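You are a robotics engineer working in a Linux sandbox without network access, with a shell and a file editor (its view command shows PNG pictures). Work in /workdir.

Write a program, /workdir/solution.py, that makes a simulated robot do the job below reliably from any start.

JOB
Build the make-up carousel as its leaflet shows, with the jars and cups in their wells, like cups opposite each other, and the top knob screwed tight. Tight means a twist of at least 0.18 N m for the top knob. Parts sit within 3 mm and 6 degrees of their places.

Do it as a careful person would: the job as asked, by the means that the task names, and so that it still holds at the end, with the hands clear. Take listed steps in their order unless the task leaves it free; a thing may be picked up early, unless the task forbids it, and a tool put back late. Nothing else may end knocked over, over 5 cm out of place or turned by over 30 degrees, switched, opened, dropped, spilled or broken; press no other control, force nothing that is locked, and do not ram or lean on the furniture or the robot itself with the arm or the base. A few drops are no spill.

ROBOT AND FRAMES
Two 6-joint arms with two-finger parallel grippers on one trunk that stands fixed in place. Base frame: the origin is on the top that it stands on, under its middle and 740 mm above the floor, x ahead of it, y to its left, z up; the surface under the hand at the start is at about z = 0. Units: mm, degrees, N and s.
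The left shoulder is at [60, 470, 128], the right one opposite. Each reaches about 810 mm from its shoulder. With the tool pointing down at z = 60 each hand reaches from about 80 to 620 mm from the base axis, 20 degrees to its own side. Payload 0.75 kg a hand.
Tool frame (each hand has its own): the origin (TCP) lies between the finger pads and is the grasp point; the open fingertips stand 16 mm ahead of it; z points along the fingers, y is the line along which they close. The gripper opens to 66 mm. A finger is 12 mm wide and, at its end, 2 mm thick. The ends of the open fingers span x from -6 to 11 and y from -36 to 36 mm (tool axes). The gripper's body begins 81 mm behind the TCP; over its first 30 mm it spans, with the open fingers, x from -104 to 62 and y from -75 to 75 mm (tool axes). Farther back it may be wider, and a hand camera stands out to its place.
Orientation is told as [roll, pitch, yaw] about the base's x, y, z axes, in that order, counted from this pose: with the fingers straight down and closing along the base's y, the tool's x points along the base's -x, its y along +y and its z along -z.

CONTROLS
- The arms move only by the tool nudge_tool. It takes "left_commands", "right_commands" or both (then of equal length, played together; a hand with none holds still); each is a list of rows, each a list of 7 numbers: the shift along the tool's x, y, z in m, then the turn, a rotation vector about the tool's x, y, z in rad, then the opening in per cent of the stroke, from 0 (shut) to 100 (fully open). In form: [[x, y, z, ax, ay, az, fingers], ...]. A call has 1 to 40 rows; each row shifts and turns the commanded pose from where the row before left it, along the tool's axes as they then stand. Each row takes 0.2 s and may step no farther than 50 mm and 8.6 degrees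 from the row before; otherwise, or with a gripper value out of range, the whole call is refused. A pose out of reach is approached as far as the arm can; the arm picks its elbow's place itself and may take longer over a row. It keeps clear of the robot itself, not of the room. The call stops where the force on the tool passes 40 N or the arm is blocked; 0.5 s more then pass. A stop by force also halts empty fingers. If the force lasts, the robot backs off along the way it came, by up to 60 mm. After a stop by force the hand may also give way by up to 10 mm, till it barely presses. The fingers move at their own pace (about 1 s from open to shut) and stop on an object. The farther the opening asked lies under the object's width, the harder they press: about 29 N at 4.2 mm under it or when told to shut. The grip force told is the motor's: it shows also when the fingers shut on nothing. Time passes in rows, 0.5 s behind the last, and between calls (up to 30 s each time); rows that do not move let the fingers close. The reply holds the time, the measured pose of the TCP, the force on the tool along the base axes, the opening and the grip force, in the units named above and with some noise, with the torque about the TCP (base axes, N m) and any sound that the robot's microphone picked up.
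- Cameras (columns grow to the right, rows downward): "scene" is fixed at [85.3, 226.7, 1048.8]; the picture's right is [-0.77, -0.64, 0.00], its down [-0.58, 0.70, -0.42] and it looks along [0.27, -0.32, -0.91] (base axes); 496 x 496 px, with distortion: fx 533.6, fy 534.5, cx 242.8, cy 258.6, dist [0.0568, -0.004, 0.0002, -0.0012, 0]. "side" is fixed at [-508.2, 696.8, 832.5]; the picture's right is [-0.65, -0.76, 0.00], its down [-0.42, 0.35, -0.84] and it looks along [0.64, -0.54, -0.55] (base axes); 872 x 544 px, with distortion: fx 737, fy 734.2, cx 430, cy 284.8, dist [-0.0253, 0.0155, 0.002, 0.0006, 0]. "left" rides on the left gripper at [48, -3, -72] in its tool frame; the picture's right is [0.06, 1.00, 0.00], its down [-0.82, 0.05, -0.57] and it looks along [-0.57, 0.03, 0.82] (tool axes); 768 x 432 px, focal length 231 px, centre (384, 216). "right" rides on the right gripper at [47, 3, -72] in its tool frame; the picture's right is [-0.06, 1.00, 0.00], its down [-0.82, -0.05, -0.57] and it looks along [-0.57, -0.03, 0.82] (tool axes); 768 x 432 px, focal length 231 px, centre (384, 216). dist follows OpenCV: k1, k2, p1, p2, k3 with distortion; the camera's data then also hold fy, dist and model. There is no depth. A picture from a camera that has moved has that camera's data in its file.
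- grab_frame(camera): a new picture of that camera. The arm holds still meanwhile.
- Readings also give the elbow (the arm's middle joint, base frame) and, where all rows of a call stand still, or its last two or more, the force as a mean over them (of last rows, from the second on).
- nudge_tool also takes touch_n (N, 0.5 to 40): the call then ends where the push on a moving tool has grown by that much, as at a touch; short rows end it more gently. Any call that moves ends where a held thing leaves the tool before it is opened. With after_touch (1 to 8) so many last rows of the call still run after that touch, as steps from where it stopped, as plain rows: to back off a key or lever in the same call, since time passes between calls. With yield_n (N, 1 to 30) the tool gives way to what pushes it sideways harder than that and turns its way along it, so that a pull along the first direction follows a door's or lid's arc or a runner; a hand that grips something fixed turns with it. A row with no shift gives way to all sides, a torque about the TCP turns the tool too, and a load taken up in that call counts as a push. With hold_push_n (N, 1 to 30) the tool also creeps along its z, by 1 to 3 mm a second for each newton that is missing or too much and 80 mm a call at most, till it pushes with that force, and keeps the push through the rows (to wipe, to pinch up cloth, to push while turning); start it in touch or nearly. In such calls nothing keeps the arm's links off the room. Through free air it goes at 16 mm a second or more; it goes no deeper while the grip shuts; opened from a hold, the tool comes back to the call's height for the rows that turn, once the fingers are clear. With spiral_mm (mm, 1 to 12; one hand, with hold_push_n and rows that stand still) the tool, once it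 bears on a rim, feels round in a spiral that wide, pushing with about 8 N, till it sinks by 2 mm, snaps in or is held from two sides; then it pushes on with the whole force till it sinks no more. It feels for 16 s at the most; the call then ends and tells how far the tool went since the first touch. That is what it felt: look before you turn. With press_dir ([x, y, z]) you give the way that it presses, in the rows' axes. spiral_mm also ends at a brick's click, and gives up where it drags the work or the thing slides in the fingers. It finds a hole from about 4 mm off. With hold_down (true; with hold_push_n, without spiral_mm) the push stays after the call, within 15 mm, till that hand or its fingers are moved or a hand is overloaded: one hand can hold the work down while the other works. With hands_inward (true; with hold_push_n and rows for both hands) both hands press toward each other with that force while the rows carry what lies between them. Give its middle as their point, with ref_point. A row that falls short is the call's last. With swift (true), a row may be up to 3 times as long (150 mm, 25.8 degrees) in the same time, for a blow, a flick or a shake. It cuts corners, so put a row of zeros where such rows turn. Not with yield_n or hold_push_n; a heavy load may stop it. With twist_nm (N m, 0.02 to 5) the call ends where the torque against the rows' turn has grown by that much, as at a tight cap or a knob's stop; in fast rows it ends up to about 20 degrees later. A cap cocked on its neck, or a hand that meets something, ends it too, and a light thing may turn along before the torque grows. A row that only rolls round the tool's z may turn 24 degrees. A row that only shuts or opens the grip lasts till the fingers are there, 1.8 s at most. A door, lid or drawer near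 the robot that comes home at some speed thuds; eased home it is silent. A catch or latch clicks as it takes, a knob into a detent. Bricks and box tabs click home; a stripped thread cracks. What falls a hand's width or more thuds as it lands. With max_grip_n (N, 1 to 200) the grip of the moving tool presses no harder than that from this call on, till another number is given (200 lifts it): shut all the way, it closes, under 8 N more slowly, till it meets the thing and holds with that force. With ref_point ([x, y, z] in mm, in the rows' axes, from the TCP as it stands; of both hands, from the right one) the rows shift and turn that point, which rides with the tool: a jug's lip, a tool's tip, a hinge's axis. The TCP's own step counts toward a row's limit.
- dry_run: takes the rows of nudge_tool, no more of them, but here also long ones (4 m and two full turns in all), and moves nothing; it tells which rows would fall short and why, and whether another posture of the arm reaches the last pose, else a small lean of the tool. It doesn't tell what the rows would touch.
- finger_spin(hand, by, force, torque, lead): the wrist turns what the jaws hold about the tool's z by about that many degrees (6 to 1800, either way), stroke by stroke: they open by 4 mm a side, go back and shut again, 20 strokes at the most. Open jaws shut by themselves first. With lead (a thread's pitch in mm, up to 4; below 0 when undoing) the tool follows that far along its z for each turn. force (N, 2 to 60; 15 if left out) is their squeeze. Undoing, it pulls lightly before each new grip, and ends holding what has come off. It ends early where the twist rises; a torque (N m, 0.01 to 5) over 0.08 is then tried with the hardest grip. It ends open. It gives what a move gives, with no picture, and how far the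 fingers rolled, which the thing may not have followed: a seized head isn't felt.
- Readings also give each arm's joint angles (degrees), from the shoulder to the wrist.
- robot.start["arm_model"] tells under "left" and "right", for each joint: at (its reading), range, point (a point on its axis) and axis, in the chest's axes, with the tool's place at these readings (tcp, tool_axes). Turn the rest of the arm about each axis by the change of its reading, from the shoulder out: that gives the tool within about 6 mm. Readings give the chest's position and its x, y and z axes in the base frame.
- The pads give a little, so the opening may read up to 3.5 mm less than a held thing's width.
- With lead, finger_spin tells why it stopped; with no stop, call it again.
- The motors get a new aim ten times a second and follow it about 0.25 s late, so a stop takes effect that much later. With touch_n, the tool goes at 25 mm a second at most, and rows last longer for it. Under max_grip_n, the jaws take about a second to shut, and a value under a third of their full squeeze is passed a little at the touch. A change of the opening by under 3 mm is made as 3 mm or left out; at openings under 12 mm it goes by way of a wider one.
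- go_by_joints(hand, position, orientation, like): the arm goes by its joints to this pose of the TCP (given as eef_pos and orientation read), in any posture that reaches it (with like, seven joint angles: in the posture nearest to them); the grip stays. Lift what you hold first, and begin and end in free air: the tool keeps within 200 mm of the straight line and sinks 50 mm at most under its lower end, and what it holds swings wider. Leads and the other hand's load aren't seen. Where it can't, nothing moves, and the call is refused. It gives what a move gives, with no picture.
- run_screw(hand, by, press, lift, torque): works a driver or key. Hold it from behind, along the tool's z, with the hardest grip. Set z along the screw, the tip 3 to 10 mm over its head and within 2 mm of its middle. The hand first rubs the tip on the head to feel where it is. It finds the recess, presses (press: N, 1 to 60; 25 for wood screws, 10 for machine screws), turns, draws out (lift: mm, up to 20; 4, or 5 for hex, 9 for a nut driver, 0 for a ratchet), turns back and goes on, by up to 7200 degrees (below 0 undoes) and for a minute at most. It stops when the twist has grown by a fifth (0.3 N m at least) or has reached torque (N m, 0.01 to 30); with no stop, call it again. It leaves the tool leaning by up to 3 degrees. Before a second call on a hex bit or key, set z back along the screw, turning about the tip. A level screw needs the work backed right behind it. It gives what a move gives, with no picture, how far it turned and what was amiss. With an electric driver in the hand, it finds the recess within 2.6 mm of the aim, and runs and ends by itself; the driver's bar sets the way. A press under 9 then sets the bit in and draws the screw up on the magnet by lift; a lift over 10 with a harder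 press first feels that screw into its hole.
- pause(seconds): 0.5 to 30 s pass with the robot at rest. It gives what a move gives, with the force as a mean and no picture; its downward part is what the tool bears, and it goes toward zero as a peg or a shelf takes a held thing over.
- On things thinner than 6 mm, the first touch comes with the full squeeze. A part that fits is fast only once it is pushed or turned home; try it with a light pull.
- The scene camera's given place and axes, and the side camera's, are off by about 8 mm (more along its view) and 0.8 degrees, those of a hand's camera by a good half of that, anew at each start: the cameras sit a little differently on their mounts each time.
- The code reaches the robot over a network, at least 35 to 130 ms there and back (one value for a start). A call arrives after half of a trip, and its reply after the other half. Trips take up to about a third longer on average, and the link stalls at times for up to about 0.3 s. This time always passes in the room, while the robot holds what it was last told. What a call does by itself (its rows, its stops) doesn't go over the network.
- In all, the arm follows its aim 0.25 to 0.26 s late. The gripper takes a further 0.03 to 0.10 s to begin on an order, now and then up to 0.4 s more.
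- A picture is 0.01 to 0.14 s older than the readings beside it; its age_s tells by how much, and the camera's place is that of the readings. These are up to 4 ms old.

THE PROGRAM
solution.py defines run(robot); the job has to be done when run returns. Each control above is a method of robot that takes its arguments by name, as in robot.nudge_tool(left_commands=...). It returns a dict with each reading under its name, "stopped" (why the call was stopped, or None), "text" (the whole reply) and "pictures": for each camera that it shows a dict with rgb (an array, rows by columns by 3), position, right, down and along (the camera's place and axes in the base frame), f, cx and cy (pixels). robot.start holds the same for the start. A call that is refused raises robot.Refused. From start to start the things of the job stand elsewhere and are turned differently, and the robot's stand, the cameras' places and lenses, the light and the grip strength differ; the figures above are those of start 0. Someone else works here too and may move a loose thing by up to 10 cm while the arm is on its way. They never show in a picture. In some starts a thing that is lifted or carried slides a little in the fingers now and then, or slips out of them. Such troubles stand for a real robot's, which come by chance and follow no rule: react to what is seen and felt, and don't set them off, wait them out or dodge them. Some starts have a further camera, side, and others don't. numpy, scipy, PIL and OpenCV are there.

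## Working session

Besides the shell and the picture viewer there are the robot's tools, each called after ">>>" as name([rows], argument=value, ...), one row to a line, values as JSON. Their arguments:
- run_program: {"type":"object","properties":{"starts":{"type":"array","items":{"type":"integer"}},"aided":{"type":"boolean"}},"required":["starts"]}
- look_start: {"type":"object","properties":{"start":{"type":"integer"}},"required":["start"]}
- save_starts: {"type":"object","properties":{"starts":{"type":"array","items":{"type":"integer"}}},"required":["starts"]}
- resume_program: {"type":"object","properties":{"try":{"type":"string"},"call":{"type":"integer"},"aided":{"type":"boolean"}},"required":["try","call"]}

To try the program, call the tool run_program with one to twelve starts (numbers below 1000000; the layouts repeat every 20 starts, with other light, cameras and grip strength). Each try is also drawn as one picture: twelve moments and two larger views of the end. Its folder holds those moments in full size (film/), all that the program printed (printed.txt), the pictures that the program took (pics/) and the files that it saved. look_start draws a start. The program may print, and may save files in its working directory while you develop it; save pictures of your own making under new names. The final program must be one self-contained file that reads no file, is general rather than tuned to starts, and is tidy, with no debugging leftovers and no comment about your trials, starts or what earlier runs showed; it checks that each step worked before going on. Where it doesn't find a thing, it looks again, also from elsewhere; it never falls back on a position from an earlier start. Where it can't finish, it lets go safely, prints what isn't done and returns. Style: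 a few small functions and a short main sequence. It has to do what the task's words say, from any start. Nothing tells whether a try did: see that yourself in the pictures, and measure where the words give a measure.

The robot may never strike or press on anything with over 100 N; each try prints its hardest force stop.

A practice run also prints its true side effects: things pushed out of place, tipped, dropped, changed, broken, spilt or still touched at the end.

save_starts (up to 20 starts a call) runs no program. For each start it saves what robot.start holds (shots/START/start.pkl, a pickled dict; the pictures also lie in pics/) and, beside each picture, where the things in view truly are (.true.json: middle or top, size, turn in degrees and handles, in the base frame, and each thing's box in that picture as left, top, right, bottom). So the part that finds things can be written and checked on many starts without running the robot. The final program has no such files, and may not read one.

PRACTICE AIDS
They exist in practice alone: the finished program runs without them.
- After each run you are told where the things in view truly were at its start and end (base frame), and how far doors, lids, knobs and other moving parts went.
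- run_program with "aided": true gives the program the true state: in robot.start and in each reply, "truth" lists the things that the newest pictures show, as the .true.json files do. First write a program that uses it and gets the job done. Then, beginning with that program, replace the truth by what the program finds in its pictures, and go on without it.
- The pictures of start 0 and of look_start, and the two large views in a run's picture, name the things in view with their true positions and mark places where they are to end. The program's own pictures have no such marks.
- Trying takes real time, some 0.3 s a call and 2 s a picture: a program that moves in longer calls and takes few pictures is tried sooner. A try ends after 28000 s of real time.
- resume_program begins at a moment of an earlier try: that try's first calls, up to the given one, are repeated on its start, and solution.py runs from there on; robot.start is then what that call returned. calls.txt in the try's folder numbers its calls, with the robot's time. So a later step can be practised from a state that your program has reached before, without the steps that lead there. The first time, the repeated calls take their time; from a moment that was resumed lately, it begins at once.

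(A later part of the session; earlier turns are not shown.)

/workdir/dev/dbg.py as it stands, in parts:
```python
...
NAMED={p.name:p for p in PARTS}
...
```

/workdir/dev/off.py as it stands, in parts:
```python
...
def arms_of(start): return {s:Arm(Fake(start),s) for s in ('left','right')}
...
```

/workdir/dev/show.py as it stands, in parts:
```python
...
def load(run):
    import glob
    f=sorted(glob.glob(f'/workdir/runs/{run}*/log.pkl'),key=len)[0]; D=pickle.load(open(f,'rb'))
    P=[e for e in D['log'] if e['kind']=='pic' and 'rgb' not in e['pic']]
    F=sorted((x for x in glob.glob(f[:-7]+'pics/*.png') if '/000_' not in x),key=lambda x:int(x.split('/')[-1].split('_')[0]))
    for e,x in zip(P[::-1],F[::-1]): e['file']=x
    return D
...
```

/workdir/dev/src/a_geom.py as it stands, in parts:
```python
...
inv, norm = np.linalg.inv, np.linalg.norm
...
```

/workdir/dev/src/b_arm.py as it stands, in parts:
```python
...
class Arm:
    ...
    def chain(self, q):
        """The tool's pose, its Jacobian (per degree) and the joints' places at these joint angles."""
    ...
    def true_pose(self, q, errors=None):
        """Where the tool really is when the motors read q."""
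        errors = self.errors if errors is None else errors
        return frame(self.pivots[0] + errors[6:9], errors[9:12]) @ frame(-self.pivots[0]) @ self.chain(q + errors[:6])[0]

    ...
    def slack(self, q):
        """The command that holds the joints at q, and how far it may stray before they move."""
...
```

View /workdir/runs/025_start1/film.png

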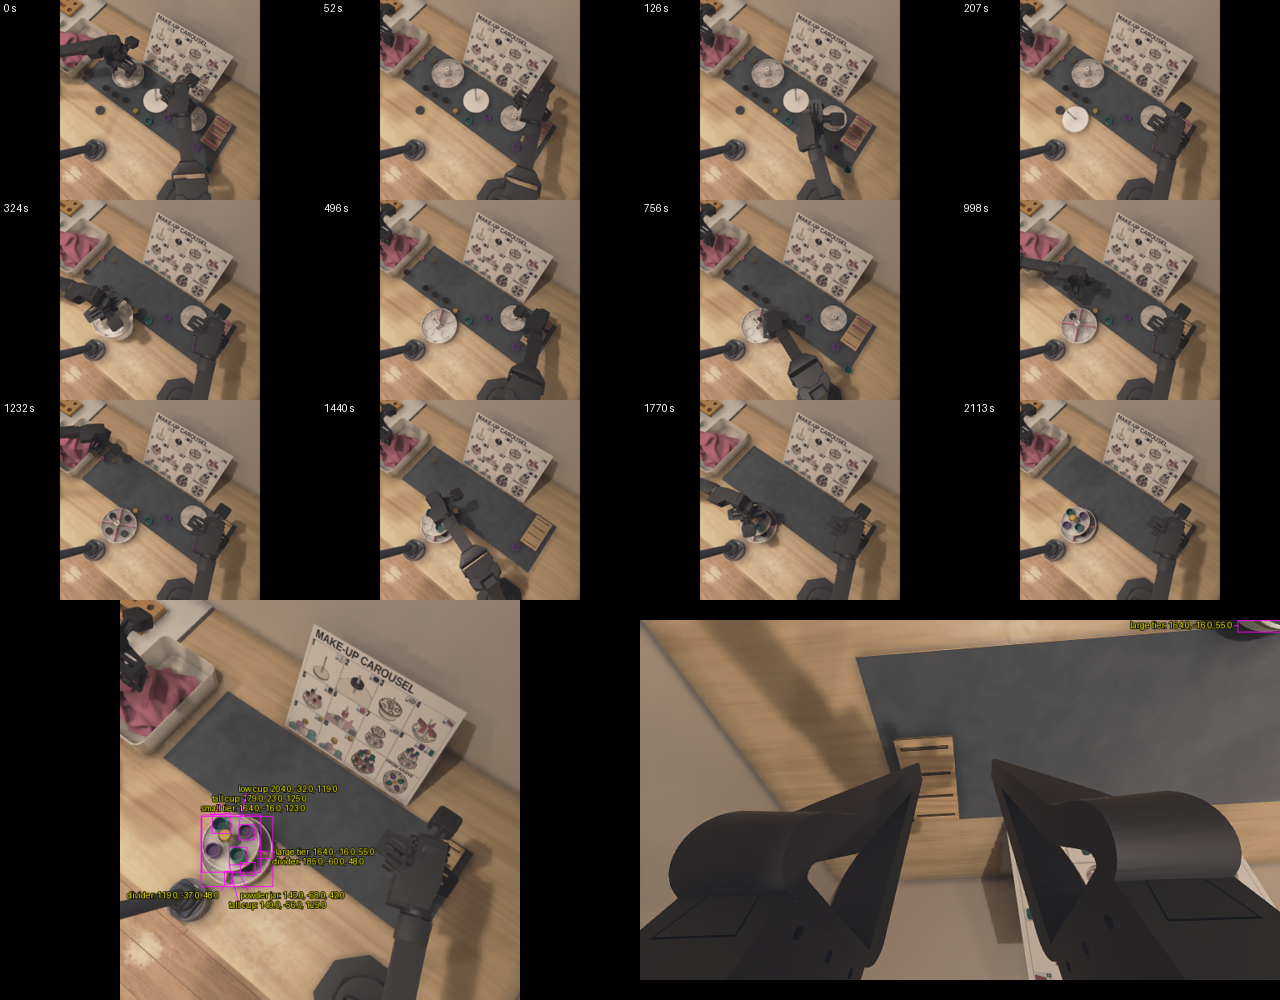

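```bash
cd /workdir/dev; sed -n 1,150p ../runs/025_start1/printed.txt | cut -c1-150
```

```text
STEP 0  call 2 t 2.10
calibrated 20 0.38
survey 24 pictures [244.5 -505.5] [523.5 334.5] lar(422,140,8) sma(427,-300,8) foo(388,-84,8) div(365,-434,11) div(410,-434,11) div(454,-433,11) div(4
 pick foot right [388.8 -84.8 8.0] tilt 0.00 lean 0.00 yaw 40.00 t 144.50
   sight #80 [0.3 -0.2 0.1 -0.1 0.0 0.0] 0.97 0.93
   settle 2 [0.0 -0.6 0.9]
   sight #84 [-0.0 0.3 0.1 -0.1 0.1 0.0] 0.93 0.84
   move [1.3 0.4 0.8] [1.0 1.8 0.1]
   grip 7.60 25.40
 set down [180.0 21.0 0.0]
   held 7.6 #91 [0.2 0.2 -0.5 -0.0 -0.1 -0.0] 0.97 0.73
   move [-1.7 2.0 2.0] [0.6 5.1 -0.7]
   move [-6.9 2.7 5.3] [-1.8 -0.6 0.8]
   sight #96 [7.6 -1.5 4.1 0.1 -0.5 -0.0] 0.97 0.93
 pick foot left [180.7 23.2 4.1] tilt 0.00 lean 0.00 yaw -73.24 t 202.20
   sight #103 [-1.0 0.3 -0.7 0.1 -0.4 0.0] 0.95 0.97
   settle 1 [0.5 0.1 0.9]
   sight #106 [0.5 -0.6 -0.1 0.1 -0.5 0.0] 0.93 0.87
   move [0.1 0.5 0.9] [0.3 1.4 -0.4]
   grip 7.90 24.90
 set down [162.0 -24.0 0.0]
   held 7.6 #113 [-7.2 -1.2 0.1 -0.5 0.2 -0.0] 0.91 0.75
!! 231#113 held foot [-7.2 -1.2 0.1 -0.5 0.2 -0.0] 0.91
   move [1.2 -1.0 2.7] [0.5 0.0 -6.2]
   move [1.6 1.7 1.2] [-0.3 4.7 -5.7]
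   sight #118 [-1.4 0.8 -0.9 0.1 0.1 -0.0] 0.87 0.99
STEP 1 bearing ring call 118 t 239.80
 plan bearing ring -1.26 0 cpu 1.06
 pick bearing ring left [167.7 124.6 0.0] tilt 0.00 lean 0.00 yaw -80.00 t 239.80
   sight #122 [0.2 -0.8 -1.0 0.0 -0.0 0.0] 0.83 1.00
   settle 1 [0.5 -0.5 1.0]
   sight #125 [-0.0 -0.2 -0.1 0.1 -0.0 0.0] 0.85 1.00
   move [-0.1 -0.5 -0.1] [0.2 -0.4 -1.0]
   grip 46.80 25.10
 insert [162.2 -20.9 13.1] yaw -76.61
   held 46.8 #132 [-0.1 -0.8 -0.2 -0.4 -0.5 0.0] 0.85 0.83
   base #132 [0.3 0.1 0.3 -0.0 0.1 0.0] 0.97 0.72
   settle 7 [-0.9 -0.5 1.5]
   move [-0.4 -0.7 -4.0] [0.2 -0.3 -0.5]
   move [0.2 -1.1 -0.4] [0.1 -0.8 -1.3]
   base #144 [-0.1 0.2 -0.2 0.1 0.1 -0.0] 0.88 1.00
   seated #144 [0.5 0.2 -0.8 -3.8 -1.2 -0.0] 0.92 1.00
STEP 2 large tier call 144 t 287.60
 plan large tier -7.81 0 cpu 0.24
   base #148 [0.1 0.0 -0.2 0.1 0.0 -0.0] 0.93 1.00
 pick large tier left [422.8 140.2 8.0] tilt 0.00 lean 0.00 yaw -39.80 t 292.80
   sight #152 [0.1 -0.2 -0.5 0.1 0.1 -0.0] 0.93 0.83
   settle 1 [0.2 -0.7 0.7]
   sight #155 [0.0 -0.3 -0.1 0.0 0.1 -0.1] 0.88 0.74
   move [0.3 0.1 0.6] [-0.3 0.2 -1.1]
   grip 25.20 24.90
 insert [162.4 -20.5 22.9] yaw -106.44
   held 25.2 #162 [-0.1 -1.2 0.1 0.2 0.1 0.1] 0.84 0.65
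   base #162 [0.0 0.0 0.0 0.0 0.0 0.0] 0.00 0.00
   settle 6 [-0.0 0.4 2.2]
   move [-0.3 -0.4 0.7] [1.1 -1.8 -2.3]
   move [0.1 -0.6 0.6] [0.5 -4.0 -0.4]
   base #173 [-0.5 -2.1 1.0 -0.0 -0.0 0.0] 0.16 1.00
   seated #173 [-0.7 -0.4 0.5 0.2 0.2 0.2] 0.84 0.96
STEP 3 divider call 173 t 341.90
 plan divider -3.00 0 cpu 0.43
 pick divider right [365.2 -434.4 11.0] tilt 0.00 lean 10.00 yaw 90.39 t 341.90
   sight #180 [0.4 -0.5 1.0 0.0 0.0 -0.2] 0.98 1.00
   settle 1 [0.9 -0.5 1.4]
   sight #183 [0.1 -2.8 4.0 0.1 -0.0 -0.2] 0.96 1.00
   move [0.0 0.2 0.0] [0.6 0.8 -0.7]
   grip 2.90 25.10
 insert [207.2 -1.0 26.9] yaw 23.68
   held 2.9 #190 [0.5 0.2 -0.9 -0.4 0.3 -0.1] 0.96 0.46
   base #190 [2.2 -0.1 0.9 -0.1 0.0 0.1] 0.76 0.56
   settle 2 [0.5 -0.0 0.3]
   move [-0.8 0.5 1.8] [-1.5 -4.6 -1.7]
   move [-2.2 1.1 -0.8] [-0.6 0.7 0.1]
   move [-1.1 0.5 2.3] [-0.8 -2.3 -1.1]
   move [-1.1 2.0 7.4] [1.7 2.6 8.7]
   held 2.9 #198 [1.9 0.8 -1.0 0.3 0.0 0.1] 0.87 0.44
   base #198 [0.0 0.8 -0.2 -0.0 -0.1 0.8] 0.79 0.55
   settle 1 [0.1 -0.3 0.3]
   move [0.1 -0.5 0.3] [1.0 2.2 0.0]
   move [0.1 -0.3 -0.2] [-0.1 -1.6 -0.9]
   move [-0.2 0.4 2.2] [-1.2 -1.4 1.1]
   move [0.8 1.3 7.1] [-0.7 -1.5 2.6]
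   held 2.9 #205 [-1.4 -0.6 -0.2 -0.3 0.3 -0.0] 0.96 0.46
   base #205 [-0.5 -0.3 0.2 -0.0 -0.0 0.0] 0.80 0.57
   settle 5 [-0.2 -0.4 -0.6]
   move [-0.4 -0.2 1.8] [1.7 2.6 0.0]
   move [-1.1 -0.3 0.1] [0.3 1.3 -0.7]
   move [-1.2 0.8 1.8] [0.2 1.7 0.1]
   move [-1.0 1.1 6.4] [-0.2 -2.3 4.4]
   held 2.9 #216 [0.9 -0.8 -0.3 -1.6 0.0 -0.0] 0.88 0.46
   base #216 [0.7 -0.1 0.1 -0.0 -0.0 0.6] 0.81 0.57
   settle 6 [-0.2 0.3 0.2]
   move [-0.2 0.0 0.0] [2.3 4.9 0.2]
   move [-0.1 -0.5 0.6] [-0.2 -0.6 -1.1]
   move [0.9 0.2 0.6] [1.5 5.1 1.0]
   move [1.4 1.2 6.2] [1.7 1.0 4.5]
   held 2.9 #228 [-0.1 0.2 -0.7 0.4 -0.2 0.2] 0.96 0.46
   base #228 [-0.8 -0.3 -0.3 -0.0 0.0 0.6] 0.77 0.56
   settle 4 [-0.2 0.2 0.3]
   move [-0.9 -0.5 0.5] [-0.6 -0.3 -0.3]
   move [0.4 -0.1 -0.7] [1.9 4.5 -0.1]
   move [0.2 -0.3 0.9] [2.0 4.5 0.6]
   move [0.7 0.5 5.6] [1.5 1.9 2.9]
   held 2.9 #238 [0.7 0.6 -0.6 1.0 -1.4 0.3] 0.96 0.46
   base #238 [-0.3 0.7 0.3 -0.1 -0.1 0.8] 0.78 0.57
   settle 3 [-0.1 0.1 3.2]
   move [-0.3 -1.3 -0.3] [-2.2 -2.2 -0.9]
   move [0.2 -0.4 -0.5] [0.9 1.9 -0.9]
   move [0.5 -0.3 1.1] [0.8 0.3 0.0]
   move [0.0 0.3 5.4] [0.6 -0.8 1.6]
!! 484#245 divider x6
   base #248 [0.4 -0.5 -0.0 -0.0 0.2 -0.6] 0.77 0.58
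   seated #248 [-0.2 0.0 -1.2 -0.6 0.3 -0.1] 1.00 1.00
STEP 4 divider call 248 t 488.30
 plan divider -3.27 0 cpu 0.44
 pick divider right [410.0 -434.1 11.0] tilt 0.00 lean 10.00 yaw 90.27 t 488.30
   sight #252 [0.5 -0.7 1.2 0.0 0.0 -0.3] 1.00 1.00
   settle 1 [-0.1 0.3 0.4]
   sight #255 [-0.3 -2.4 3.6 0.1 -0.0 0.0] 0.71 1.00
   move [-0.0 0.0 -0.4] [1.0 0.4 -0.2]
   grip 2.90 24.90
 insert [185.2 -65.4 27.8] yaw -63.96
   held 2.9 #263 [1.4 -2.1 -1.1 0.8 0.2 0.3] 0.86 0.42
!! 520#263 held divider [1.4 -2.1 -1.1 0.8 0.2 0.3] 0.86
   base #263 [-0.7 0.6 0.0 0.0 0.0 0.1] 0.78 0.53
   settle 3 [-0.2 -0.3 0.1]
   move [-0.1 0.8 0.1] [-0.1 -0.1 -0.6]
   move [-0.0 1.1 0.5] [-0.2 -0.3 -0.1]
   move [0.0 0.8 1.4] [0.2 -0.5 -0.6]
   move [1.1 1.8 7.2] [0.2 -2.4 6.8]
   held 2.9 #272 [1.0 0.4 -0.0 0.4 -1.1 -0.1] 0.95 0.42
   base #272 [-0.2 0.9 -0.2 -0.0 0.1 0.1] 0.77 0.53
   settle 4 [-0.2 0.0 0.7]
   move [0.2 1.4 1.5] [-0.3 -0.6 -1.3]
   move [0.4 1.0 0.7] [0.6 -0.5 -0.4]
   move [0.6 0.4 1.7] [-0.7 -1.1 -0.1]
   move [2.2 1.2 7.1] [-0.1 -4.8 7.7]
   held 2.9 #282 [-0.0 -0.1 -0.1 -0.2 -0.1 -0.1] 0.91 0.42
   base #282 [0.0 -0.2 0.1 0.1 0.0 -0.4] 0.75 0.53
   settle 3 [-0.2 -0.2 1.7]
   move [0.3 1.0 1.9] [-0.4 -0.2 -0.2]
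   move [0.1 0.6 2.0] [0.7 1.0 -0.3]
   move [0.0 1.2 2.2] [-0.4 -1.1 -0.1]
   move [1.2 2.7 7.1] [-0.2 -1.2 6.7]
   held 2.9 #291 [0.6 -1.8 0.0 -0.2 0.2 -0.2] 0.91 0.42
   base #291 [0.1 0.2 -0.0 -0.1 0.0 -0.3] 0.77 0.54
   settle 7 [2.0 -0.8 0.5]
   move [1.5 -1.0 1.1] [0.9 0.6 -0.5]
   move [1.4 -1.7 1.1] [-1.3 -2.2 -1.6]
   move [1.7 -1.9 1.5] [0.6 -0.7 -0.2]
```

```bash
cd /workdir/runs; for r in 025_start1 025_start2 025_start9; do ls -l --time-style=full-iso $r | awk '{print $7,$9}' | tr '\n' ' '; ls -lt --time-style=full-iso $r/pics | awk 'NR==2{print $7} END{print $7}'; done; awk '/STEP 7/,/STEP 12/' 025_start9/printed.txt | cut -c1-130
```

```text
  00:00:00.000000000 calls.txt 06:55:29.231492301 film 00:00:00.000000000 film.png 06:54:40.351490240 log.pkl 06:54:32.171210004 pics 06:54:40.351490240 printed.txt 05:44:28.802117802 solution.py 00:00:00.000000000
00:00:00.000000000
  00:00:00.000000000 calls.txt 06:25:14.727415768 film 00:00:00.000000000 film.png 06:24:38.207414228 log.pkl 06:24:07.507000343 pics 06:24:38.207414228 printed.txt 05:44:29.252770644 solution.py 00:00:00.000000000
00:00:00.000000000
  00:00:00.000000000 calls.txt 06:50:28.475479616 film 00:00:00.000000000 film.png 06:49:42.639477683 log.pkl 06:49:33.734982536 pics 06:49:42.643477683 printed.txt 05:44:29.070654354 solution.py 00:00:00.000000000
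00:00:00.000000000
STEP 7 powder jar call 312 t 642.50
 plan powder jar -10.59 0 cpu 8.81
 pick powder jar right [278.8 -44.0 8.0] tilt 0.00 lean 12.00 yaw -0.12 t 642.50
   sight #316 [-0.2 0.5 -0.2 0.0 -0.0 0.0] 0.82 1.00
   settle 1 [0.7 0.2 -0.2]
   sight #319 [0.1 0.2 -0.4 0.0 0.0 0.0] 0.93 1.00
   move [-0.2 -1.6 1.6] [-1.3 -2.2 -0.7]
   grip 32.00 19.90
 insert [188.8 25.2 27.8] yaw 62.99
   held 32.0 #326 [1.3 -1.4 0.3 -0.3 0.2 -0.0] 0.83 0.80
   base #326 [-0.2 -0.4 0.3 0.0 0.1 0.1] 0.74 0.35
   settle 4 [-0.2 -0.3 0.8]
   move [-0.4 0.2 2.2] [0.1 2.0 1.1]
   move [-0.4 0.2 2.0] [-0.2 1.4 0.8]
   base #335 [-0.1 -0.4 -0.2 -0.0 -0.0 0.4] 0.73 0.59
   seated #335 [0.7 1.1 -1.3 2.6 -1.4 -0.0] 0.92 1.00
STEP 8 powder jar call 335 t 689.20
 plan powder jar -6.75 0 cpu 4.45
 pick powder jar left [283.9 212.2 8.0] tilt 0.00 lean 12.00 yaw -40.00 t 689.20
   sight #342 [0.2 -0.3 -2.1 -0.1 -0.1 -0.0] 0.83 1.00
   settle 1 [-0.7 -0.2 -0.0]
   sight #345 [-0.3 -0.2 1.1 0.0 0.1 0.0] 0.88 1.00
   move [0.1 -0.5 1.3] [1.8 0.3 -0.4]
   grip 32.00 19.90
 insert [137.8 -75.5 27.9] yaw -116.20
   held 32.0 #352 [0.2 -0.2 0.4 0.2 -0.4 -0.0] 0.87 0.80
   base #352 [1.0 -2.0 -2.9 0.4 -0.0 -0.2] 0.78 0.36
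   settle 7 [1.6 -4.3 -3.1]
   move [0.7 -0.5 9.8] [1.0 -3.5 5.4]
   held 32.0 #362 [0.1 0.4 0.5 0.9 -0.6 0.0] 0.95 0.80
   base #362 [0.8 -0.6 3.2 -0.0 -0.0 -2.7] 0.79 0.36
   settle 7 [-0.4 -5.0 7.0]
   move [-1.1 -0.6 7.9] [-1.0 7.2 -0.7]
   held 32.0 #372 [0.0 -0.1 0.1 -0.1 0.1 -0.0] 0.96 0.80
   base #372 [-0.3 1.5 -0.4 0.1 -0.0 -0.1] 0.82 0.33
   settle 7 [-0.6 0.1 1.1]
   move [1.6 -2.0 6.8] [-1.4 6.7 -1.1]
   held 32.0 #382 [0.2 0.4 -0.1 1.2 -0.4 0.0] 0.95 0.79
   base #382 [-0.5 -1.4 -0.3 0.1 0.0 1.7] 0.81 0.35
   settle 7 [-0.3 0.9 -2.6]
   move [-0.0 -0.1 2.1] [0.5 2.5 -0.3]
   move [0.2 -0.9 4.4] [1.3 -3.8 0.5]
!! 805#391 powder jar x4
   base #394 [0.9 -0.5 0.6 0.2 -0.1 0.6] 0.80 0.57
   seated #394 [-0.0 -0.7 -1.0 0.5 -0.1 0.0] 0.90 1.00
STEP 9 powder jar call 394 t 809.50
 plan powder jar -6.91 0 cpu 3.33
 pick powder jar left [283.4 277.4 8.0] tilt 0.00 lean 12.00 yaw -40.00 t 809.50
   sight #398 [0.2 -0.5 -0.9 -0.0 0.0 -0.0] 0.78 1.00
   settle 2 [-0.1 -0.8 0.9]
   sight #402 [0.2 -0.1 0.2 0.0 0.1 -0.0] 0.84 1.00
   move [-0.1 -0.3 1.7] [-0.6 0.8 -0.7]
   grip 32.00 20.10
 insert [214.6 -54.2 28.2] yaw -27.59
   held 32.0 #409 [0.2 -0.3 0.3 0.1 0.1 0.0] 0.88 0.80
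   base #409 [-0.7 2.4 -0.6 -0.1 -0.3 -0.4] 0.83 0.20
   settle 7 [-1.7 3.2 -2.5]
   move [-0.0 0.5 2.3] [3.3 -8.1 4.2]
   move [-0.1 0.1 3.1] [-1.3 4.9 -1.9]
   base #421 [0.1 -0.2 0.1 0.1 -0.0 0.3] 0.68 0.43
   seated #421 [1.2 -0.7 -1.0 -1.1 -2.6 0.0] 0.92 1.00
STEP 10 powder jar call 421 t 863.50
 plan powder jar -10.36 90 cpu 2.00
 turn 90
   base #428 [-1.0 1.7 0.5 -0.0 0.1 0.7] 0.86 0.49
   settle 3 [-0.4 0.1 2.5]
   move [-1.2 -0.3 1.8] [-2.0 -3.7 -1.8]
   grip 25.50 20.10
   base #438 [0.5 -0.1 -0.1 -0.0 0.1 -1.0] 0.92 0.48
 pick powder jar left [326.6 382.7 8.0] tilt 0.00 lean 12.00 yaw -20.02 t 903.90
   sight #445 [0.3 -0.3 -0.4 0.0 0.0 0.0] 0.88 1.00
   settle 2 [-0.7 0.2 1.0]
   sight #449 [0.3 -0.0 -0.1 -0.0 0.1 0.0] 0.84 1.00
   move [0.1 -0.3 1.0] [-1.6 1.1 0.0]
   grip 32.00 20.30
 insert [137.5 -74.0 28.0] yaw -118.25
   held 32.0 #456 [-0.2 0.8 0.0 0.3 -0.1 0.0] 0.91 0.81
   base #456 [0.7 -2.8 0.1 -0.0 -0.1 1.0] 0.71 0.24
   settle 7 [0.4 -0.1 -6.4]
   move [-0.1 -0.8 2.4] [0.6 -8.1 4.5]
   move [0.7 -2.6 8.8] [0.4 0.1 -0.1]
   held 32.0 #467 [-0.0 0.1 0.0 0.2 0.1 -0.0] 0.90 0.80
   base #467 [-0.2 1.3 -3.4 0.9 -0.6 -0.5] 0.42 0.22
!! 962#467 insert powder jar: the carousel is no longer there
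!! 962#467 powder jar x2
Trouble: the carousel is no longer there.
 set down [327.2 382.4 7.5]
   held 32.0 #472 [0.2 0.2 -0.8 0.4 -0.2 -0.0] 0.85 0.82
   move [0.6 -0.6 0.6] [-0.2 0.0 -0.5]
   move [-0.2 0.5 0.6] [-2.2 -0.1 -0.7]
   sight #477 [-0.5 -0.2 -0.1 0.0 -0.1 0.0] 0.84 1.00
   base #485 [-1.0 0.7 -0.1 -0.0 -0.0 0.4] 0.96 0.09
   base #487 [-0.6 0.3 -0.2 -0.0 0.1 0.9] 0.92 0.39
survey 12 pictures [250.5 -400.5] [529.5 436.5] sma(403,-188,8) tal(293,-358,8) tal(296,-111,8) low(291,-192,8) low(172,-296,0) ja
 plan powder jar -9.26 0 cpu 1.88
 pick powder jar left [326.1 382.8 8.0] tilt 0.00 lean 12.00 yaw -20.00 t 1027.90
   sight #519 [0.5 -0.1 -0.2 0.0 -0.0 0.0] 0.84 1.00
   settle 1 [-0.7 -0.0 -0.4]
   sight #522 [0.1 0.2 -0.0 -0.0 0.1 0.0] 0.86 1.00
   move [-0.2 -0.3 -1.1] [1.8 -0.6 -1.5]
   grip 32.00 20.30
 insert [139.3 -77.4 27.9] yaw -116.17
   held 32.0 #529 [-0.5 -0.2 -0.4 0.2 -0.0 0.0] 0.89 0.77
   base #529 [0.4 -2.8 0.5 -0.1 -0.1 0.0] 0.74 0.24
   settle 7 [-0.5 -9.2 4.2]
   move [1.2 1.0 3.4] [0.3 -4.0 4.1]
   move [1.8 0.5 3.5] [0.5 -5.0 4.6]
   base #541 [0.4 2.0 0.2 0.1 -0.2 1.8] 0.71 0.41
   seated #541 [-0.1 -1.1 -1.7 -2.1 2.4 -0.0] 0.92 1.00
STEP 11 spacer sleeve call 541 t 1088.60
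 plan spacer sleeve -9.75 0 cpu 1.37
 pick spacer sleeve left [442.4 393.6 8.0] tilt 0.00 lean 0.00 yaw -0.00 t 1088.60
   sight #545 [0.6 -0.2 -0.4 0.0 -0.1 0.0] 0.96 1.00
   settle 1 [-0.1 0.2 2.2]
   sight #548 [0.2 -0.1 -0.1 0.0 -0.1 -0.0] 0.99 1.00
   move [-0.2 0.3 0.1] [-1.5 -0.4 0.2]
   grip 24.00 20.10
 insert [164.7 -27.9 86.6] yaw -89.36
   held 24.0 #555 [0.7 -0.3 -0.1 1.1 -0.4 -0.0] 0.95 0.63
   base #555 [-1.0 1.8 -0.8 -0.0 -0.1 1.6] 0.87 0.33
   settle 2 [0.0 -0.1 0.3]
   move [0.2 0.2 2.6] [1.2 -5.8 1.6]
   move [0.3 -0.8 2.8] [0.8 -0.7 -0.5]
   base #562 [0.2 0.2 -0.1 -0.1 0.0 0.1] 0.82 0.36
   seated #562 [0.2 -0.1 1.1 0.5 0.3 0.0] 0.78 1.00
STEP 12 small tier call 562 t 1133.10
```

```bash
cd /workdir/dev; cat > mv.py <<'E'
"""mv.py run first last: the logged moves"""
import sys
from off import *
D=load(sys.argv[1]); A=arms_of(D['start']); a0,a1=map(int,sys.argv[2:4])
np.set_printoptions(precision=2)
f2=lambda x:' '.join('%6.2f'%v for v in x)
for e in D['log']:
    if a0<=e['call']<=a1:
        a=A[e['side']]
        if e['kind']=='pic': a.errors=e['errors']; print(e['call'],'pic'); continue
        a.part=NAMED.get(e['part']); C=e['commands']; m,b=a.slack(e['q'])
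        print(e['call'],len(C),'q',f2(e['q']),'| dq',f2(e['q']-e['q0']),'| last-need',f2(C[-1]-m),'| lead',f2(C[max(-2,-len(C))]-m),'band1 %.2f'%b[1],a.true_pose(e['q'])[:3,3].round(1))
E
python mv.py 025_start9 350 392; python mv.py 025_start9 527 540
```

```text
351 12 q  83.65  61.32  18.29  -2.42 111.29 -32.71 | dq  -0.20  15.13   2.52   1.00   0.44   1.07 | last-need  -0.04  -0.29   0.21  -0.02  -0.30  -0.13 | lead  -0.08   0.64  -0.17   0.01  -0.12  -0.29 band1 0.93 [128.6 -74.8  77.9]
352 pic
353 6 q  83.40  59.34  23.28  -1.88 107.43 -32.83 | dq  -0.25  -1.98   4.99   0.54  -3.87  -0.12 | last-need  -0.01   1.14  -1.89  -0.11   0.97  -0.17 | lead  -0.11   0.20  -1.51   0.04   0.79  -0.33 band1 0.93 [135.7 -81.4  69.5]
354 8 q  83.32  60.18  20.90  -1.89 107.30 -32.95 | dq  -0.08   0.84  -2.38  -0.01  -0.12  -0.11 | last-need   0.04   0.30   0.49  -0.10   0.01  -0.06 | lead  -0.06   0.30   0.49  -0.10  -0.17  -0.06 band1 0.93 [137.1 -87.3  72.3]
355 8 q  83.37  59.94  21.05  -2.00 109.72 -33.01 | dq   0.05  -0.24   0.14  -0.11   2.42  -0.06 | last-need  -0.02   0.54   0.34   0.01  -0.23   0.00 | lead  -0.12   0.54   0.34   0.01  -0.05   0.00 band1 0.93 [135.8 -78.9  75.4]
356 8 q  83.32  60.49  21.32  -1.96 109.17 -33.10 | dq  -0.06   0.55   0.27   0.04  -0.55  -0.10 | last-need   0.07  -0.01   0.07  -0.03   0.01   0.10 | lead  -0.03  -0.01   0.07  -0.03  -0.17   0.10 band1 0.93 [136.4 -79.5  68.4]
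357 8 q  83.44  61.19  19.89  -1.94 109.33 -33.14 | dq   0.12   0.70  -1.43   0.02   0.16  -0.04 | last-need  -0.04  -0.70   1.50  -0.05  -0.83   0.14 | lead   0.06  -0.70   1.50  -0.05  -1.01   0.14 band1 0.93 [135.4 -82.2  68.3]
358 8 q  83.43  59.37  23.22  -1.94 108.27 -32.87 | dq  -0.01  -1.82   3.33   0.00  -1.06   0.27 | last-need  -0.09   1.11  -1.83  -0.05   1.12  -0.13 | lead  -0.19   1.11  -1.83  -0.05   1.30  -0.13 band1 0.93 [135.3 -78.7  70. ]
359 8 q  83.26  60.33  22.13  -1.96 106.59 -32.95 | dq  -0.16   0.96  -1.09  -0.02  -1.67  -0.07 | last-need   0.08   0.15  -0.74  -0.03   0.48  -0.06 | lead  -0.02   0.15  -0.74  -0.03   0.30  -0.06 band1 0.93 [137.9 -86.1  64.8]
360 8 q  83.36  57.37  28.08  -2.01 103.66 -32.47 | dq   0.09  -2.97   5.95  -0.05  -2.94   0.48 | last-need   0.04   1.93  -1.79   0.14   1.06  -0.11 | lead   0.06   1.00  -1.41   0.17   0.88  -0.01 band1 0.93 [137.  -82.4  64.2]
361 6 q  83.33  60.52  18.19  -2.08 110.69 -33.52 | dq  -0.03   3.16  -9.89  -0.06   7.03  -1.05 | last-need   0.06   1.41  -1.04  -0.02   0.49   0.19 | lead   0.06   2.34  -1.42  -0.11   0.67   0.03 band1 0.93 [136.7 -82.2  83.4]
362 pic
363 7 q  83.47  55.76  28.23  -1.64 104.22 -35.15 | dq   0.14  -4.76  10.04   0.44  -6.46  -1.63 | last-need  -0.02   1.03  -0.26   0.05   0.19  -0.08 | lead   0.01   0.10   0.12   0.20   0.01  -0.24 band1 0.92 [134.6 -81.8  79.2]
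364 8 q  83.48  56.03  28.27  -1.68 104.28 -35.31 | dq   0.02   0.27   0.04  -0.03   0.05  -0.16 | last-need  -0.02   0.76  -0.30   0.08   0.30   0.08 | lead  -0.12   0.76  -0.30   0.08   0.48   0.08 band1 0.92 [134.5 -81.3  76.5]
365 8 q  83.39  56.01  30.73  -1.52 102.80 -35.35 | dq  -0.09  -0.01   2.46   0.16  -1.48  -0.04 | last-need   0.08   0.77  -2.77  -0.08   1.70   0.12 | lead  -0.02   0.77  -2.77  -0.08   1.88   0.12 band1 0.92 [134.7 -78.8  64.2]
366 8 q  83.42  55.89  28.72  -1.54 101.35 -35.34 | dq   0.03  -0.12  -2.01  -0.02  -1.45   0.01 | last-need   0.02   0.89  -0.76  -0.06   0.74   0.11 | lead   0.12   0.89  -0.76  -0.06   0.56   0.11 band1 0.92 [135.7 -90.1  74.3]
367 8 q  83.42  56.19  28.21  -1.50 104.78 -35.30 | dq  -0.00   0.30  -0.51   0.04   3.43   0.04 | last-need   0.00   0.59  -0.24  -0.10   0.12   0.07 | lead  -0.10   0.59  -0.24  -0.10   0.30   0.07 band1 0.92 [134.3 -79.6  75.3]
368 8 q  83.38  56.31  29.84  -1.55 103.97 -35.24 | dq  -0.04   0.11   1.63  -0.05  -0.80   0.05 | last-need   0.01   0.48  -1.88  -0.05   1.14   0.02 | lead  -0.09   0.48  -1.88  -0.05   0.96   0.02 band1 0.92 [134.7 -77.3  66.2]
369 8 q  83.53  56.19  27.59  -1.61 103.48 -35.33 | dq   0.14  -0.11  -2.25  -0.06  -0.49  -0.08 | last-need  -0.08   0.60   0.37   0.01  -0.23   0.10 | lead   0.02   0.60   0.37   0.01  -0.41   0.10 band1 0.92 [134.4 -85.9  77.7]
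370 12 q  83.54  55.08  32.23  -1.51 100.96 -34.86 | dq   0.01  -1.11   4.64   0.10  -2.52   0.47 | last-need  -0.09   1.24  -0.79  -0.02   0.46  -0.05 | lead  -0.10   1.74  -0.41  -0.00   0.28   0.01 band1 0.92 [133.7 -81.6  65.2]
371 7 q  83.56  57.40  25.58  -1.67 106.23 -35.44 | dq   0.02   2.32  -6.65  -0.16   5.26  -0.58 | last-need  -0.11  -0.12   0.09   0.02  -0.03   0.01 | lead  -0.15   0.81  -0.29  -0.05   0.15  -0.15 band1 0.92 [133.6 -81.2  76.8]
372 pic
373 6 q  83.53  55.84  29.83  -1.69 103.39 -35.50 | dq  -0.03  -1.56   4.26  -0.02  -2.84  -0.07 | last-need   0.08   0.89  -1.63   0.01   0.95   0.29 | lead   0.09  -0.03  -1.25  -0.00   0.77   0.40 band1 0.92 [134.1 -79.9  70.5]
374 8 q  83.59  55.60  29.42  -1.69 102.55 -35.23 | dq   0.06  -0.24  -0.41   0.01  -0.84   0.27 | last-need   0.03   1.13  -1.23   0.00   0.70   0.02 | lead   0.13   1.13  -1.23   0.00   0.52   0.02 band1 0.92 [134.  -84.3  74.3]
375 8 q  83.53  55.67  29.48  -1.70 103.28 -35.35 | dq  -0.06   0.07   0.05  -0.02   0.73  -0.12 | last-need   0.09   1.06  -1.28   0.02   0.84   0.14 | lead  -0.01   1.06  -1.28   0.02   1.02   0.14 band1 0.92 [134.3 -81.5  73.7]
376 8 q  83.58  55.90  29.49  -1.66 103.32 -35.37 | dq   0.05   0.23   0.01   0.04   0.04  -0.02 | last-need   0.06   0.83  -1.29  -0.03   0.84   0.16 | lead   0.16   0.83  -1.29  -0.03   1.02   0.16 band1 0.92 [133.6 -81.2  71.5]
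377 8 q  83.55  56.12  28.55  -1.65 104.03 -35.32 | dq  -0.03   0.22  -0.94   0.01   0.71   0.05 | last-need   0.08   0.61  -0.36  -0.03   0.11   0.11 | lead  -0.02   0.61  -0.36  -0.03   0.29   0.11 band1 0.92 [133.8 -81.3  74.1]
378 8 q  83.73  56.04  28.97  -1.74 104.36 -35.21 | dq   0.18  -0.08   0.42  -0.09   0.33   0.11 | last-need  -0.11   0.69  -0.77   0.06   0.62  -0.00 | lead  -0.01   0.69  -0.77   0.06   0.80  -0.00 band1 0.92 [132.1 -79.2  73.1]
379 8 q  83.63  56.24  28.91  -1.63 103.93 -35.11 | dq  -0.10   0.19  -0.06   0.11  -0.43   0.10 | last-need  -0.00   0.50  -0.71  -0.06   0.57  -0.10 | lead  -0.10   0.50  -0.71  -0.06   0.39  -0.10 band1 0.92 [132.9 -80.6  71.3]
380 9 q  83.47  56.17  30.48  -1.73 101.87 -35.16 | dq  -0.15  -0.07   1.57  -0.10  -2.06  -0.06 | last-need   0.14   0.13   1.13   0.11  -0.48   0.27 | lead   0.13   0.47   1.51   0.12  -0.66   0.31 band1 0.92 [135.1 -82.7  63.5]
381 7 q  83.44  56.21  26.11  -1.62 105.94 -35.51 | dq  -0.03   0.04  -4.37   0.11   4.07  -0.34 | last-need   0.17   0.99  -0.17  -0.12   0.19   0.10 | lead   0.20   1.91  -0.55  -0.12   0.37  -0.06 band1 0.92 [134.6 -81.5  85.7]
382 pic
383 7 q  83.00  54.11  33.54  -0.86 100.62 -33.80 | dq  -0.44  -2.09   7.42   0.76  -5.32   1.71 | last-need   0.11   0.53  -1.40  -0.12   0.87   0.16 | lead   0.01  -0.39  -1.02   0.03   0.69   0.32 band1 0.92 [136.5 -79.1  67.9]
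384 8 q  83.13  53.99  33.67  -1.00  99.43 -33.65 | dq   0.13  -0.12   0.13  -0.14  -1.20   0.15 | last-need  -0.06   0.65  -1.53   0.02   0.97   0.01 | lead   0.04   0.65  -1.53   0.02   0.79   0.01 band1 0.92 [136.1 -83.   68. ]
385 8 q  83.07  53.93  33.16  -1.14 100.02 -33.64 | dq  -0.06  -0.06  -0.51  -0.14   0.60   0.01 | last-need   0.05   0.71  -1.02   0.16   0.63  -0.00 | lead  -0.05   0.71  -1.02   0.16   0.81  -0.00 band1 0.92 [137.1 -82.5  71.3]
386 8 q  83.06  54.04  31.79  -1.00 101.75 -33.83 | dq  -0.01   0.11  -1.37   0.14   1.72  -0.19 | last-need   0.15   0.60   0.35   0.02  -0.29   0.19 | lead   0.25   0.60   0.35   0.02  -0.11   0.19 band1 0.92 [136.5 -80.9  77.5]
387 8 q  83.13  54.01  31.98  -1.05 102.89 -33.89 | dq   0.07  -0.04   0.19  -0.05   1.14  -0.06 | last-need   0.02   0.63   0.16   0.07  -0.11   0.25 | lead   0.12   0.63   0.16   0.07   0.07   0.25 band1 0.91 [135.4 -76.5  77.4]
388 8 q  83.05  53.98  32.68  -1.03 101.85 -33.78 | dq  -0.08  -0.02   0.70   0.02  -1.03   0.11 | last-need   0.12   0.65  -0.54   0.05   0.41   0.14 | lead   0.02   0.65  -0.54   0.05   0.23   0.14 band1 0.91 [136.3 -77.7  73.8]
389 8 q  83.10  53.97  33.91  -0.95 100.34 -33.81 | dq   0.05  -0.02   1.23   0.08  -1.51  -0.03 | last-need   0.08   0.67  -1.77  -0.03   1.08   0.17 | lead   0.18   0.67  -1.77  -0.03   0.90   0.17 band1 0.91 [135.8 -79.1  67.4]
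390 8 q  83.11  53.70  36.07  -0.98  98.04 -33.50 | dq   0.01  -0.27   2.16  -0.04  -2.30   0.31 | last-need   0.00   0.76  -1.03   0.05   0.75   0.12 | lead   0.00   1.68  -0.65   0.05   0.57   0.25 band1 0.91 [136.  -80.1  58.7]
391 5 q  83.11  53.86  35.30  -1.01  98.50 -33.52 | dq  -0.00   0.16  -0.77  -0.03   0.46  -0.02 | last-need   0.00   0.60  -0.27   0.08   0.29   0.14 | lead  -0.02   1.52  -0.65   0.16   0.47   0.19 band1 0.91 [136.2 -80.9  61. ]
392 7 q  83.10  53.84  35.54  -1.10  98.24 -33.54 | dq  -0.01  -0.03   0.24  -0.09  -0.27  -0.02 | last-need   0.04   0.05  -0.26   0.08   0.25   0.10 | lead   0.04   0.05  -0.26   0.08   0.25   0.10 band1 0.91 [136.6 -81.   60. ]
528 11 q  83.52  62.23  15.90  -2.31 112.07 -33.19 | dq  -0.12  14.84  -2.51   0.24   4.69  -0.01 | last-need  -0.13   1.03  -1.43   0.01   0.56  -0.04 | lead  -0.17   1.97  -1.81  -0.12   0.74  -0.20 band1 0.93 [129.7 -77.   80.4]
529 pic
530 6 q  83.23  63.39  14.60  -2.28 111.51 -33.51 | dq  -0.29   1.16  -1.30   0.03  -0.57  -0.32 | last-need   0.05   1.48  -2.12  -0.00   1.30   0.18 | lead  -0.05   2.42  -2.50   0.00   1.48   0.02 band1 0.94 [138.6 -85.3  72.5]
531 8 q  83.24  63.09  15.15  -2.19 110.41 -33.30 | dq   0.01  -0.30   0.55   0.09  -1.10   0.21 | last-need   0.05   1.78  -2.67  -0.09   1.38  -0.02 | lead   0.15   1.78  -2.67  -0.09   1.56  -0.02 band1 0.94 [138.6 -88.   72.3]
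532 8 q  83.24  62.23  16.31  -2.27 109.76 -33.33 | dq   0.00  -0.86   1.17  -0.09  -0.65  -0.03 | last-need   0.03   2.64  -3.83  -0.01   2.17   0.01 | lead   0.13   2.64  -3.83  -0.01   2.35   0.01 band1 0.94 [139.  -88.3  75.1]
533 8 q  83.27  62.20  16.09  -2.21 109.88 -33.29 | dq   0.03  -0.03  -0.22   0.06   0.12   0.04 | last-need   0.07   2.67  -3.61  -0.07   1.96  -0.03 | lead   0.17   2.67  -3.61  -0.07   2.14  -0.03 band1 0.94 [138.5 -88.5  76.5]
534 8 q  83.36  63.21  13.70  -2.23 111.68 -33.35 | dq   0.08   1.01  -2.39  -0.02   1.80  -0.06 | last-need  -0.04   1.66  -1.22  -0.05   0.81   0.03 | lead   0.06   1.66  -1.22  -0.05   0.99   0.03 band1 0.94 [137.3 -87.1  78.5]
535 8 q  83.24  62.07  18.88  -2.27 110.81 -33.26 | dq  -0.12  -1.14   5.18  -0.04  -0.87   0.10 | last-need   0.04   2.80  -6.39  -0.01   3.34  -0.07 | lead  -0.06   2.80  -6.39  -0.01   3.52  -0.07 band1 0.93 [137.9 -78.4  65.5]
536 8 q  83.55  60.77  19.43  -2.37 106.47 -33.24 | dq   0.31  -1.31   0.56  -0.09  -4.34   0.02 | last-need  -0.16   4.10  -6.95   0.09   3.66  -0.09 | lead  -0.06   4.10  -6.95   0.09   3.48  -0.09 band1 0.93 [137.2 -93.5  73.4]
537 11 q  83.20  60.41  23.19  -2.15 106.48 -32.37 | dq  -0.34  -0.36   3.75   0.21   0.01   0.87 | last-need   0.07   1.29  -1.77   0.10   0.75  -0.28 | lead   0.03   2.23  -1.39   0.17   0.93  -0.16 band1 0.93 [138.8 -83.3  59.1]
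538 6 q  83.17  60.50  22.98  -2.23 106.45 -32.64 | dq  -0.04   0.09  -0.21  -0.08  -0.03  -0.27 | last-need   0.11   1.21  -1.56   0.18   0.78  -0.01 | lead   0.15   2.14  -1.94   0.25   0.96  -0.17 band1 0.93 [139.5 -83.8  59.2]
539 7 q  83.18  60.40  22.38  -2.20 106.57 -32.57 | dq   0.02  -0.10  -0.60   0.03   0.12   0.07 | last-need  -0.03   0.12   0.70  -0.03  -0.20  -0.04 | lead  -0.03   0.12   0.70  -0.03  -0.20  -0.04 band1 0.93 [139.4 -85.2  63.1]
540 8 q  83.17  57.35  17.17  -2.58 111.10 -33.33 | dq  -0.01  -3.04  -5.21  -0.38   4.53  -0.76 | last-need   0.03   2.11  -3.86  -0.01   1.81  -0.15 | lead   0.03   3.03  -4.24  -0.16   1.99  -0.31 band1 0.91 [140.  -84.1 119.3]
```

```bash
cd /workdir/dev; cat > t21.py <<'E'
from off import *
R=[]
for run in ('025_start1','025_start2','025_start9','023_start1'):
    D=load(run); A=arms_of(D['start'])
    for e in D['log']:
        if e['kind']=='move':
            C=e['commands']
            if len(C)>=7 and np.ptp(C[:,2])<1e-6 and np.ptp(C[:,0])>.01 and 'insert divider'!=e['tag']:
                a=A[e['side']]; R.append((*e['q'],*(e['q']-e['q0']),norm(a.chain(e['q'])[0][:2,3]-a.pivots[0][:2]),(a.chain(e['q'])[0]-a.chain(e['q0'])[0])[2,3]))
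R=np.array(R); np.set_printoptions(precision=2)
for lo,hi in itertools.pairwise([10,20,25,30,35,40,45,50,55,60,70,80,100,150]):
    m=(R[:,2]>=lo)&(R[:,2]<hi)
    if m.any(): print(lo,hi,m.sum(),'rms dq',np.sqrt((R[m,6:12]**2).mean(0)),'r',R[m,12].mean().round(),'dz',np.sqrt((R[m,13]**2).mean()).round(2))
E
python t21.py
```

```text
10 20 10 rms dq [0.13 0.87 2.1  0.07 1.67 0.08] r 555.0 dz 5.95
20 25 8 rms dq [0.08 1.28 1.89 0.06 1.41 0.12] r 553.0 dz 5.43
25 30 12 rms dq [0.08 0.19 1.1  0.05 1.18 0.11] r 550.0 dz 5.49
30 35 32 rms dq [0.11 0.1  0.77 0.1  0.77 0.09] r 532.0 dz 3.6
35 40 21 rms dq [0.14 0.15 0.95 0.07 0.83 0.12] r 516.0 dz 4.48
45 50 2 rms dq [0.03 0.07 0.45 0.01 0.52 0.07] r 507.0 dz 2.07
50 55 41 rms dq [0.11 0.08 0.32 0.09 0.37 0.09] r 508.0 dz 1.55
55 60 22 rms dq [0.08 0.06 0.19 0.07 0.35 0.11] r 507.0 dz 1.12
60 70 11 rms dq [0.13 0.05 0.24 0.04 0.28 0.07] r 468.0 dz 1.29
70 80 11 rms dq [0.16 0.05 0.32 0.12 0.52 0.09] r 449.0 dz 1.5
80 100 23 rms dq [0.13 0.04 0.24 0.1  0.49 0.15] r 428.0 dz 1.06
100 150 13 rms dq [0.1  0.04 0.06 0.07 0.3  0.2 ] r 373.0 dz 0.25
```

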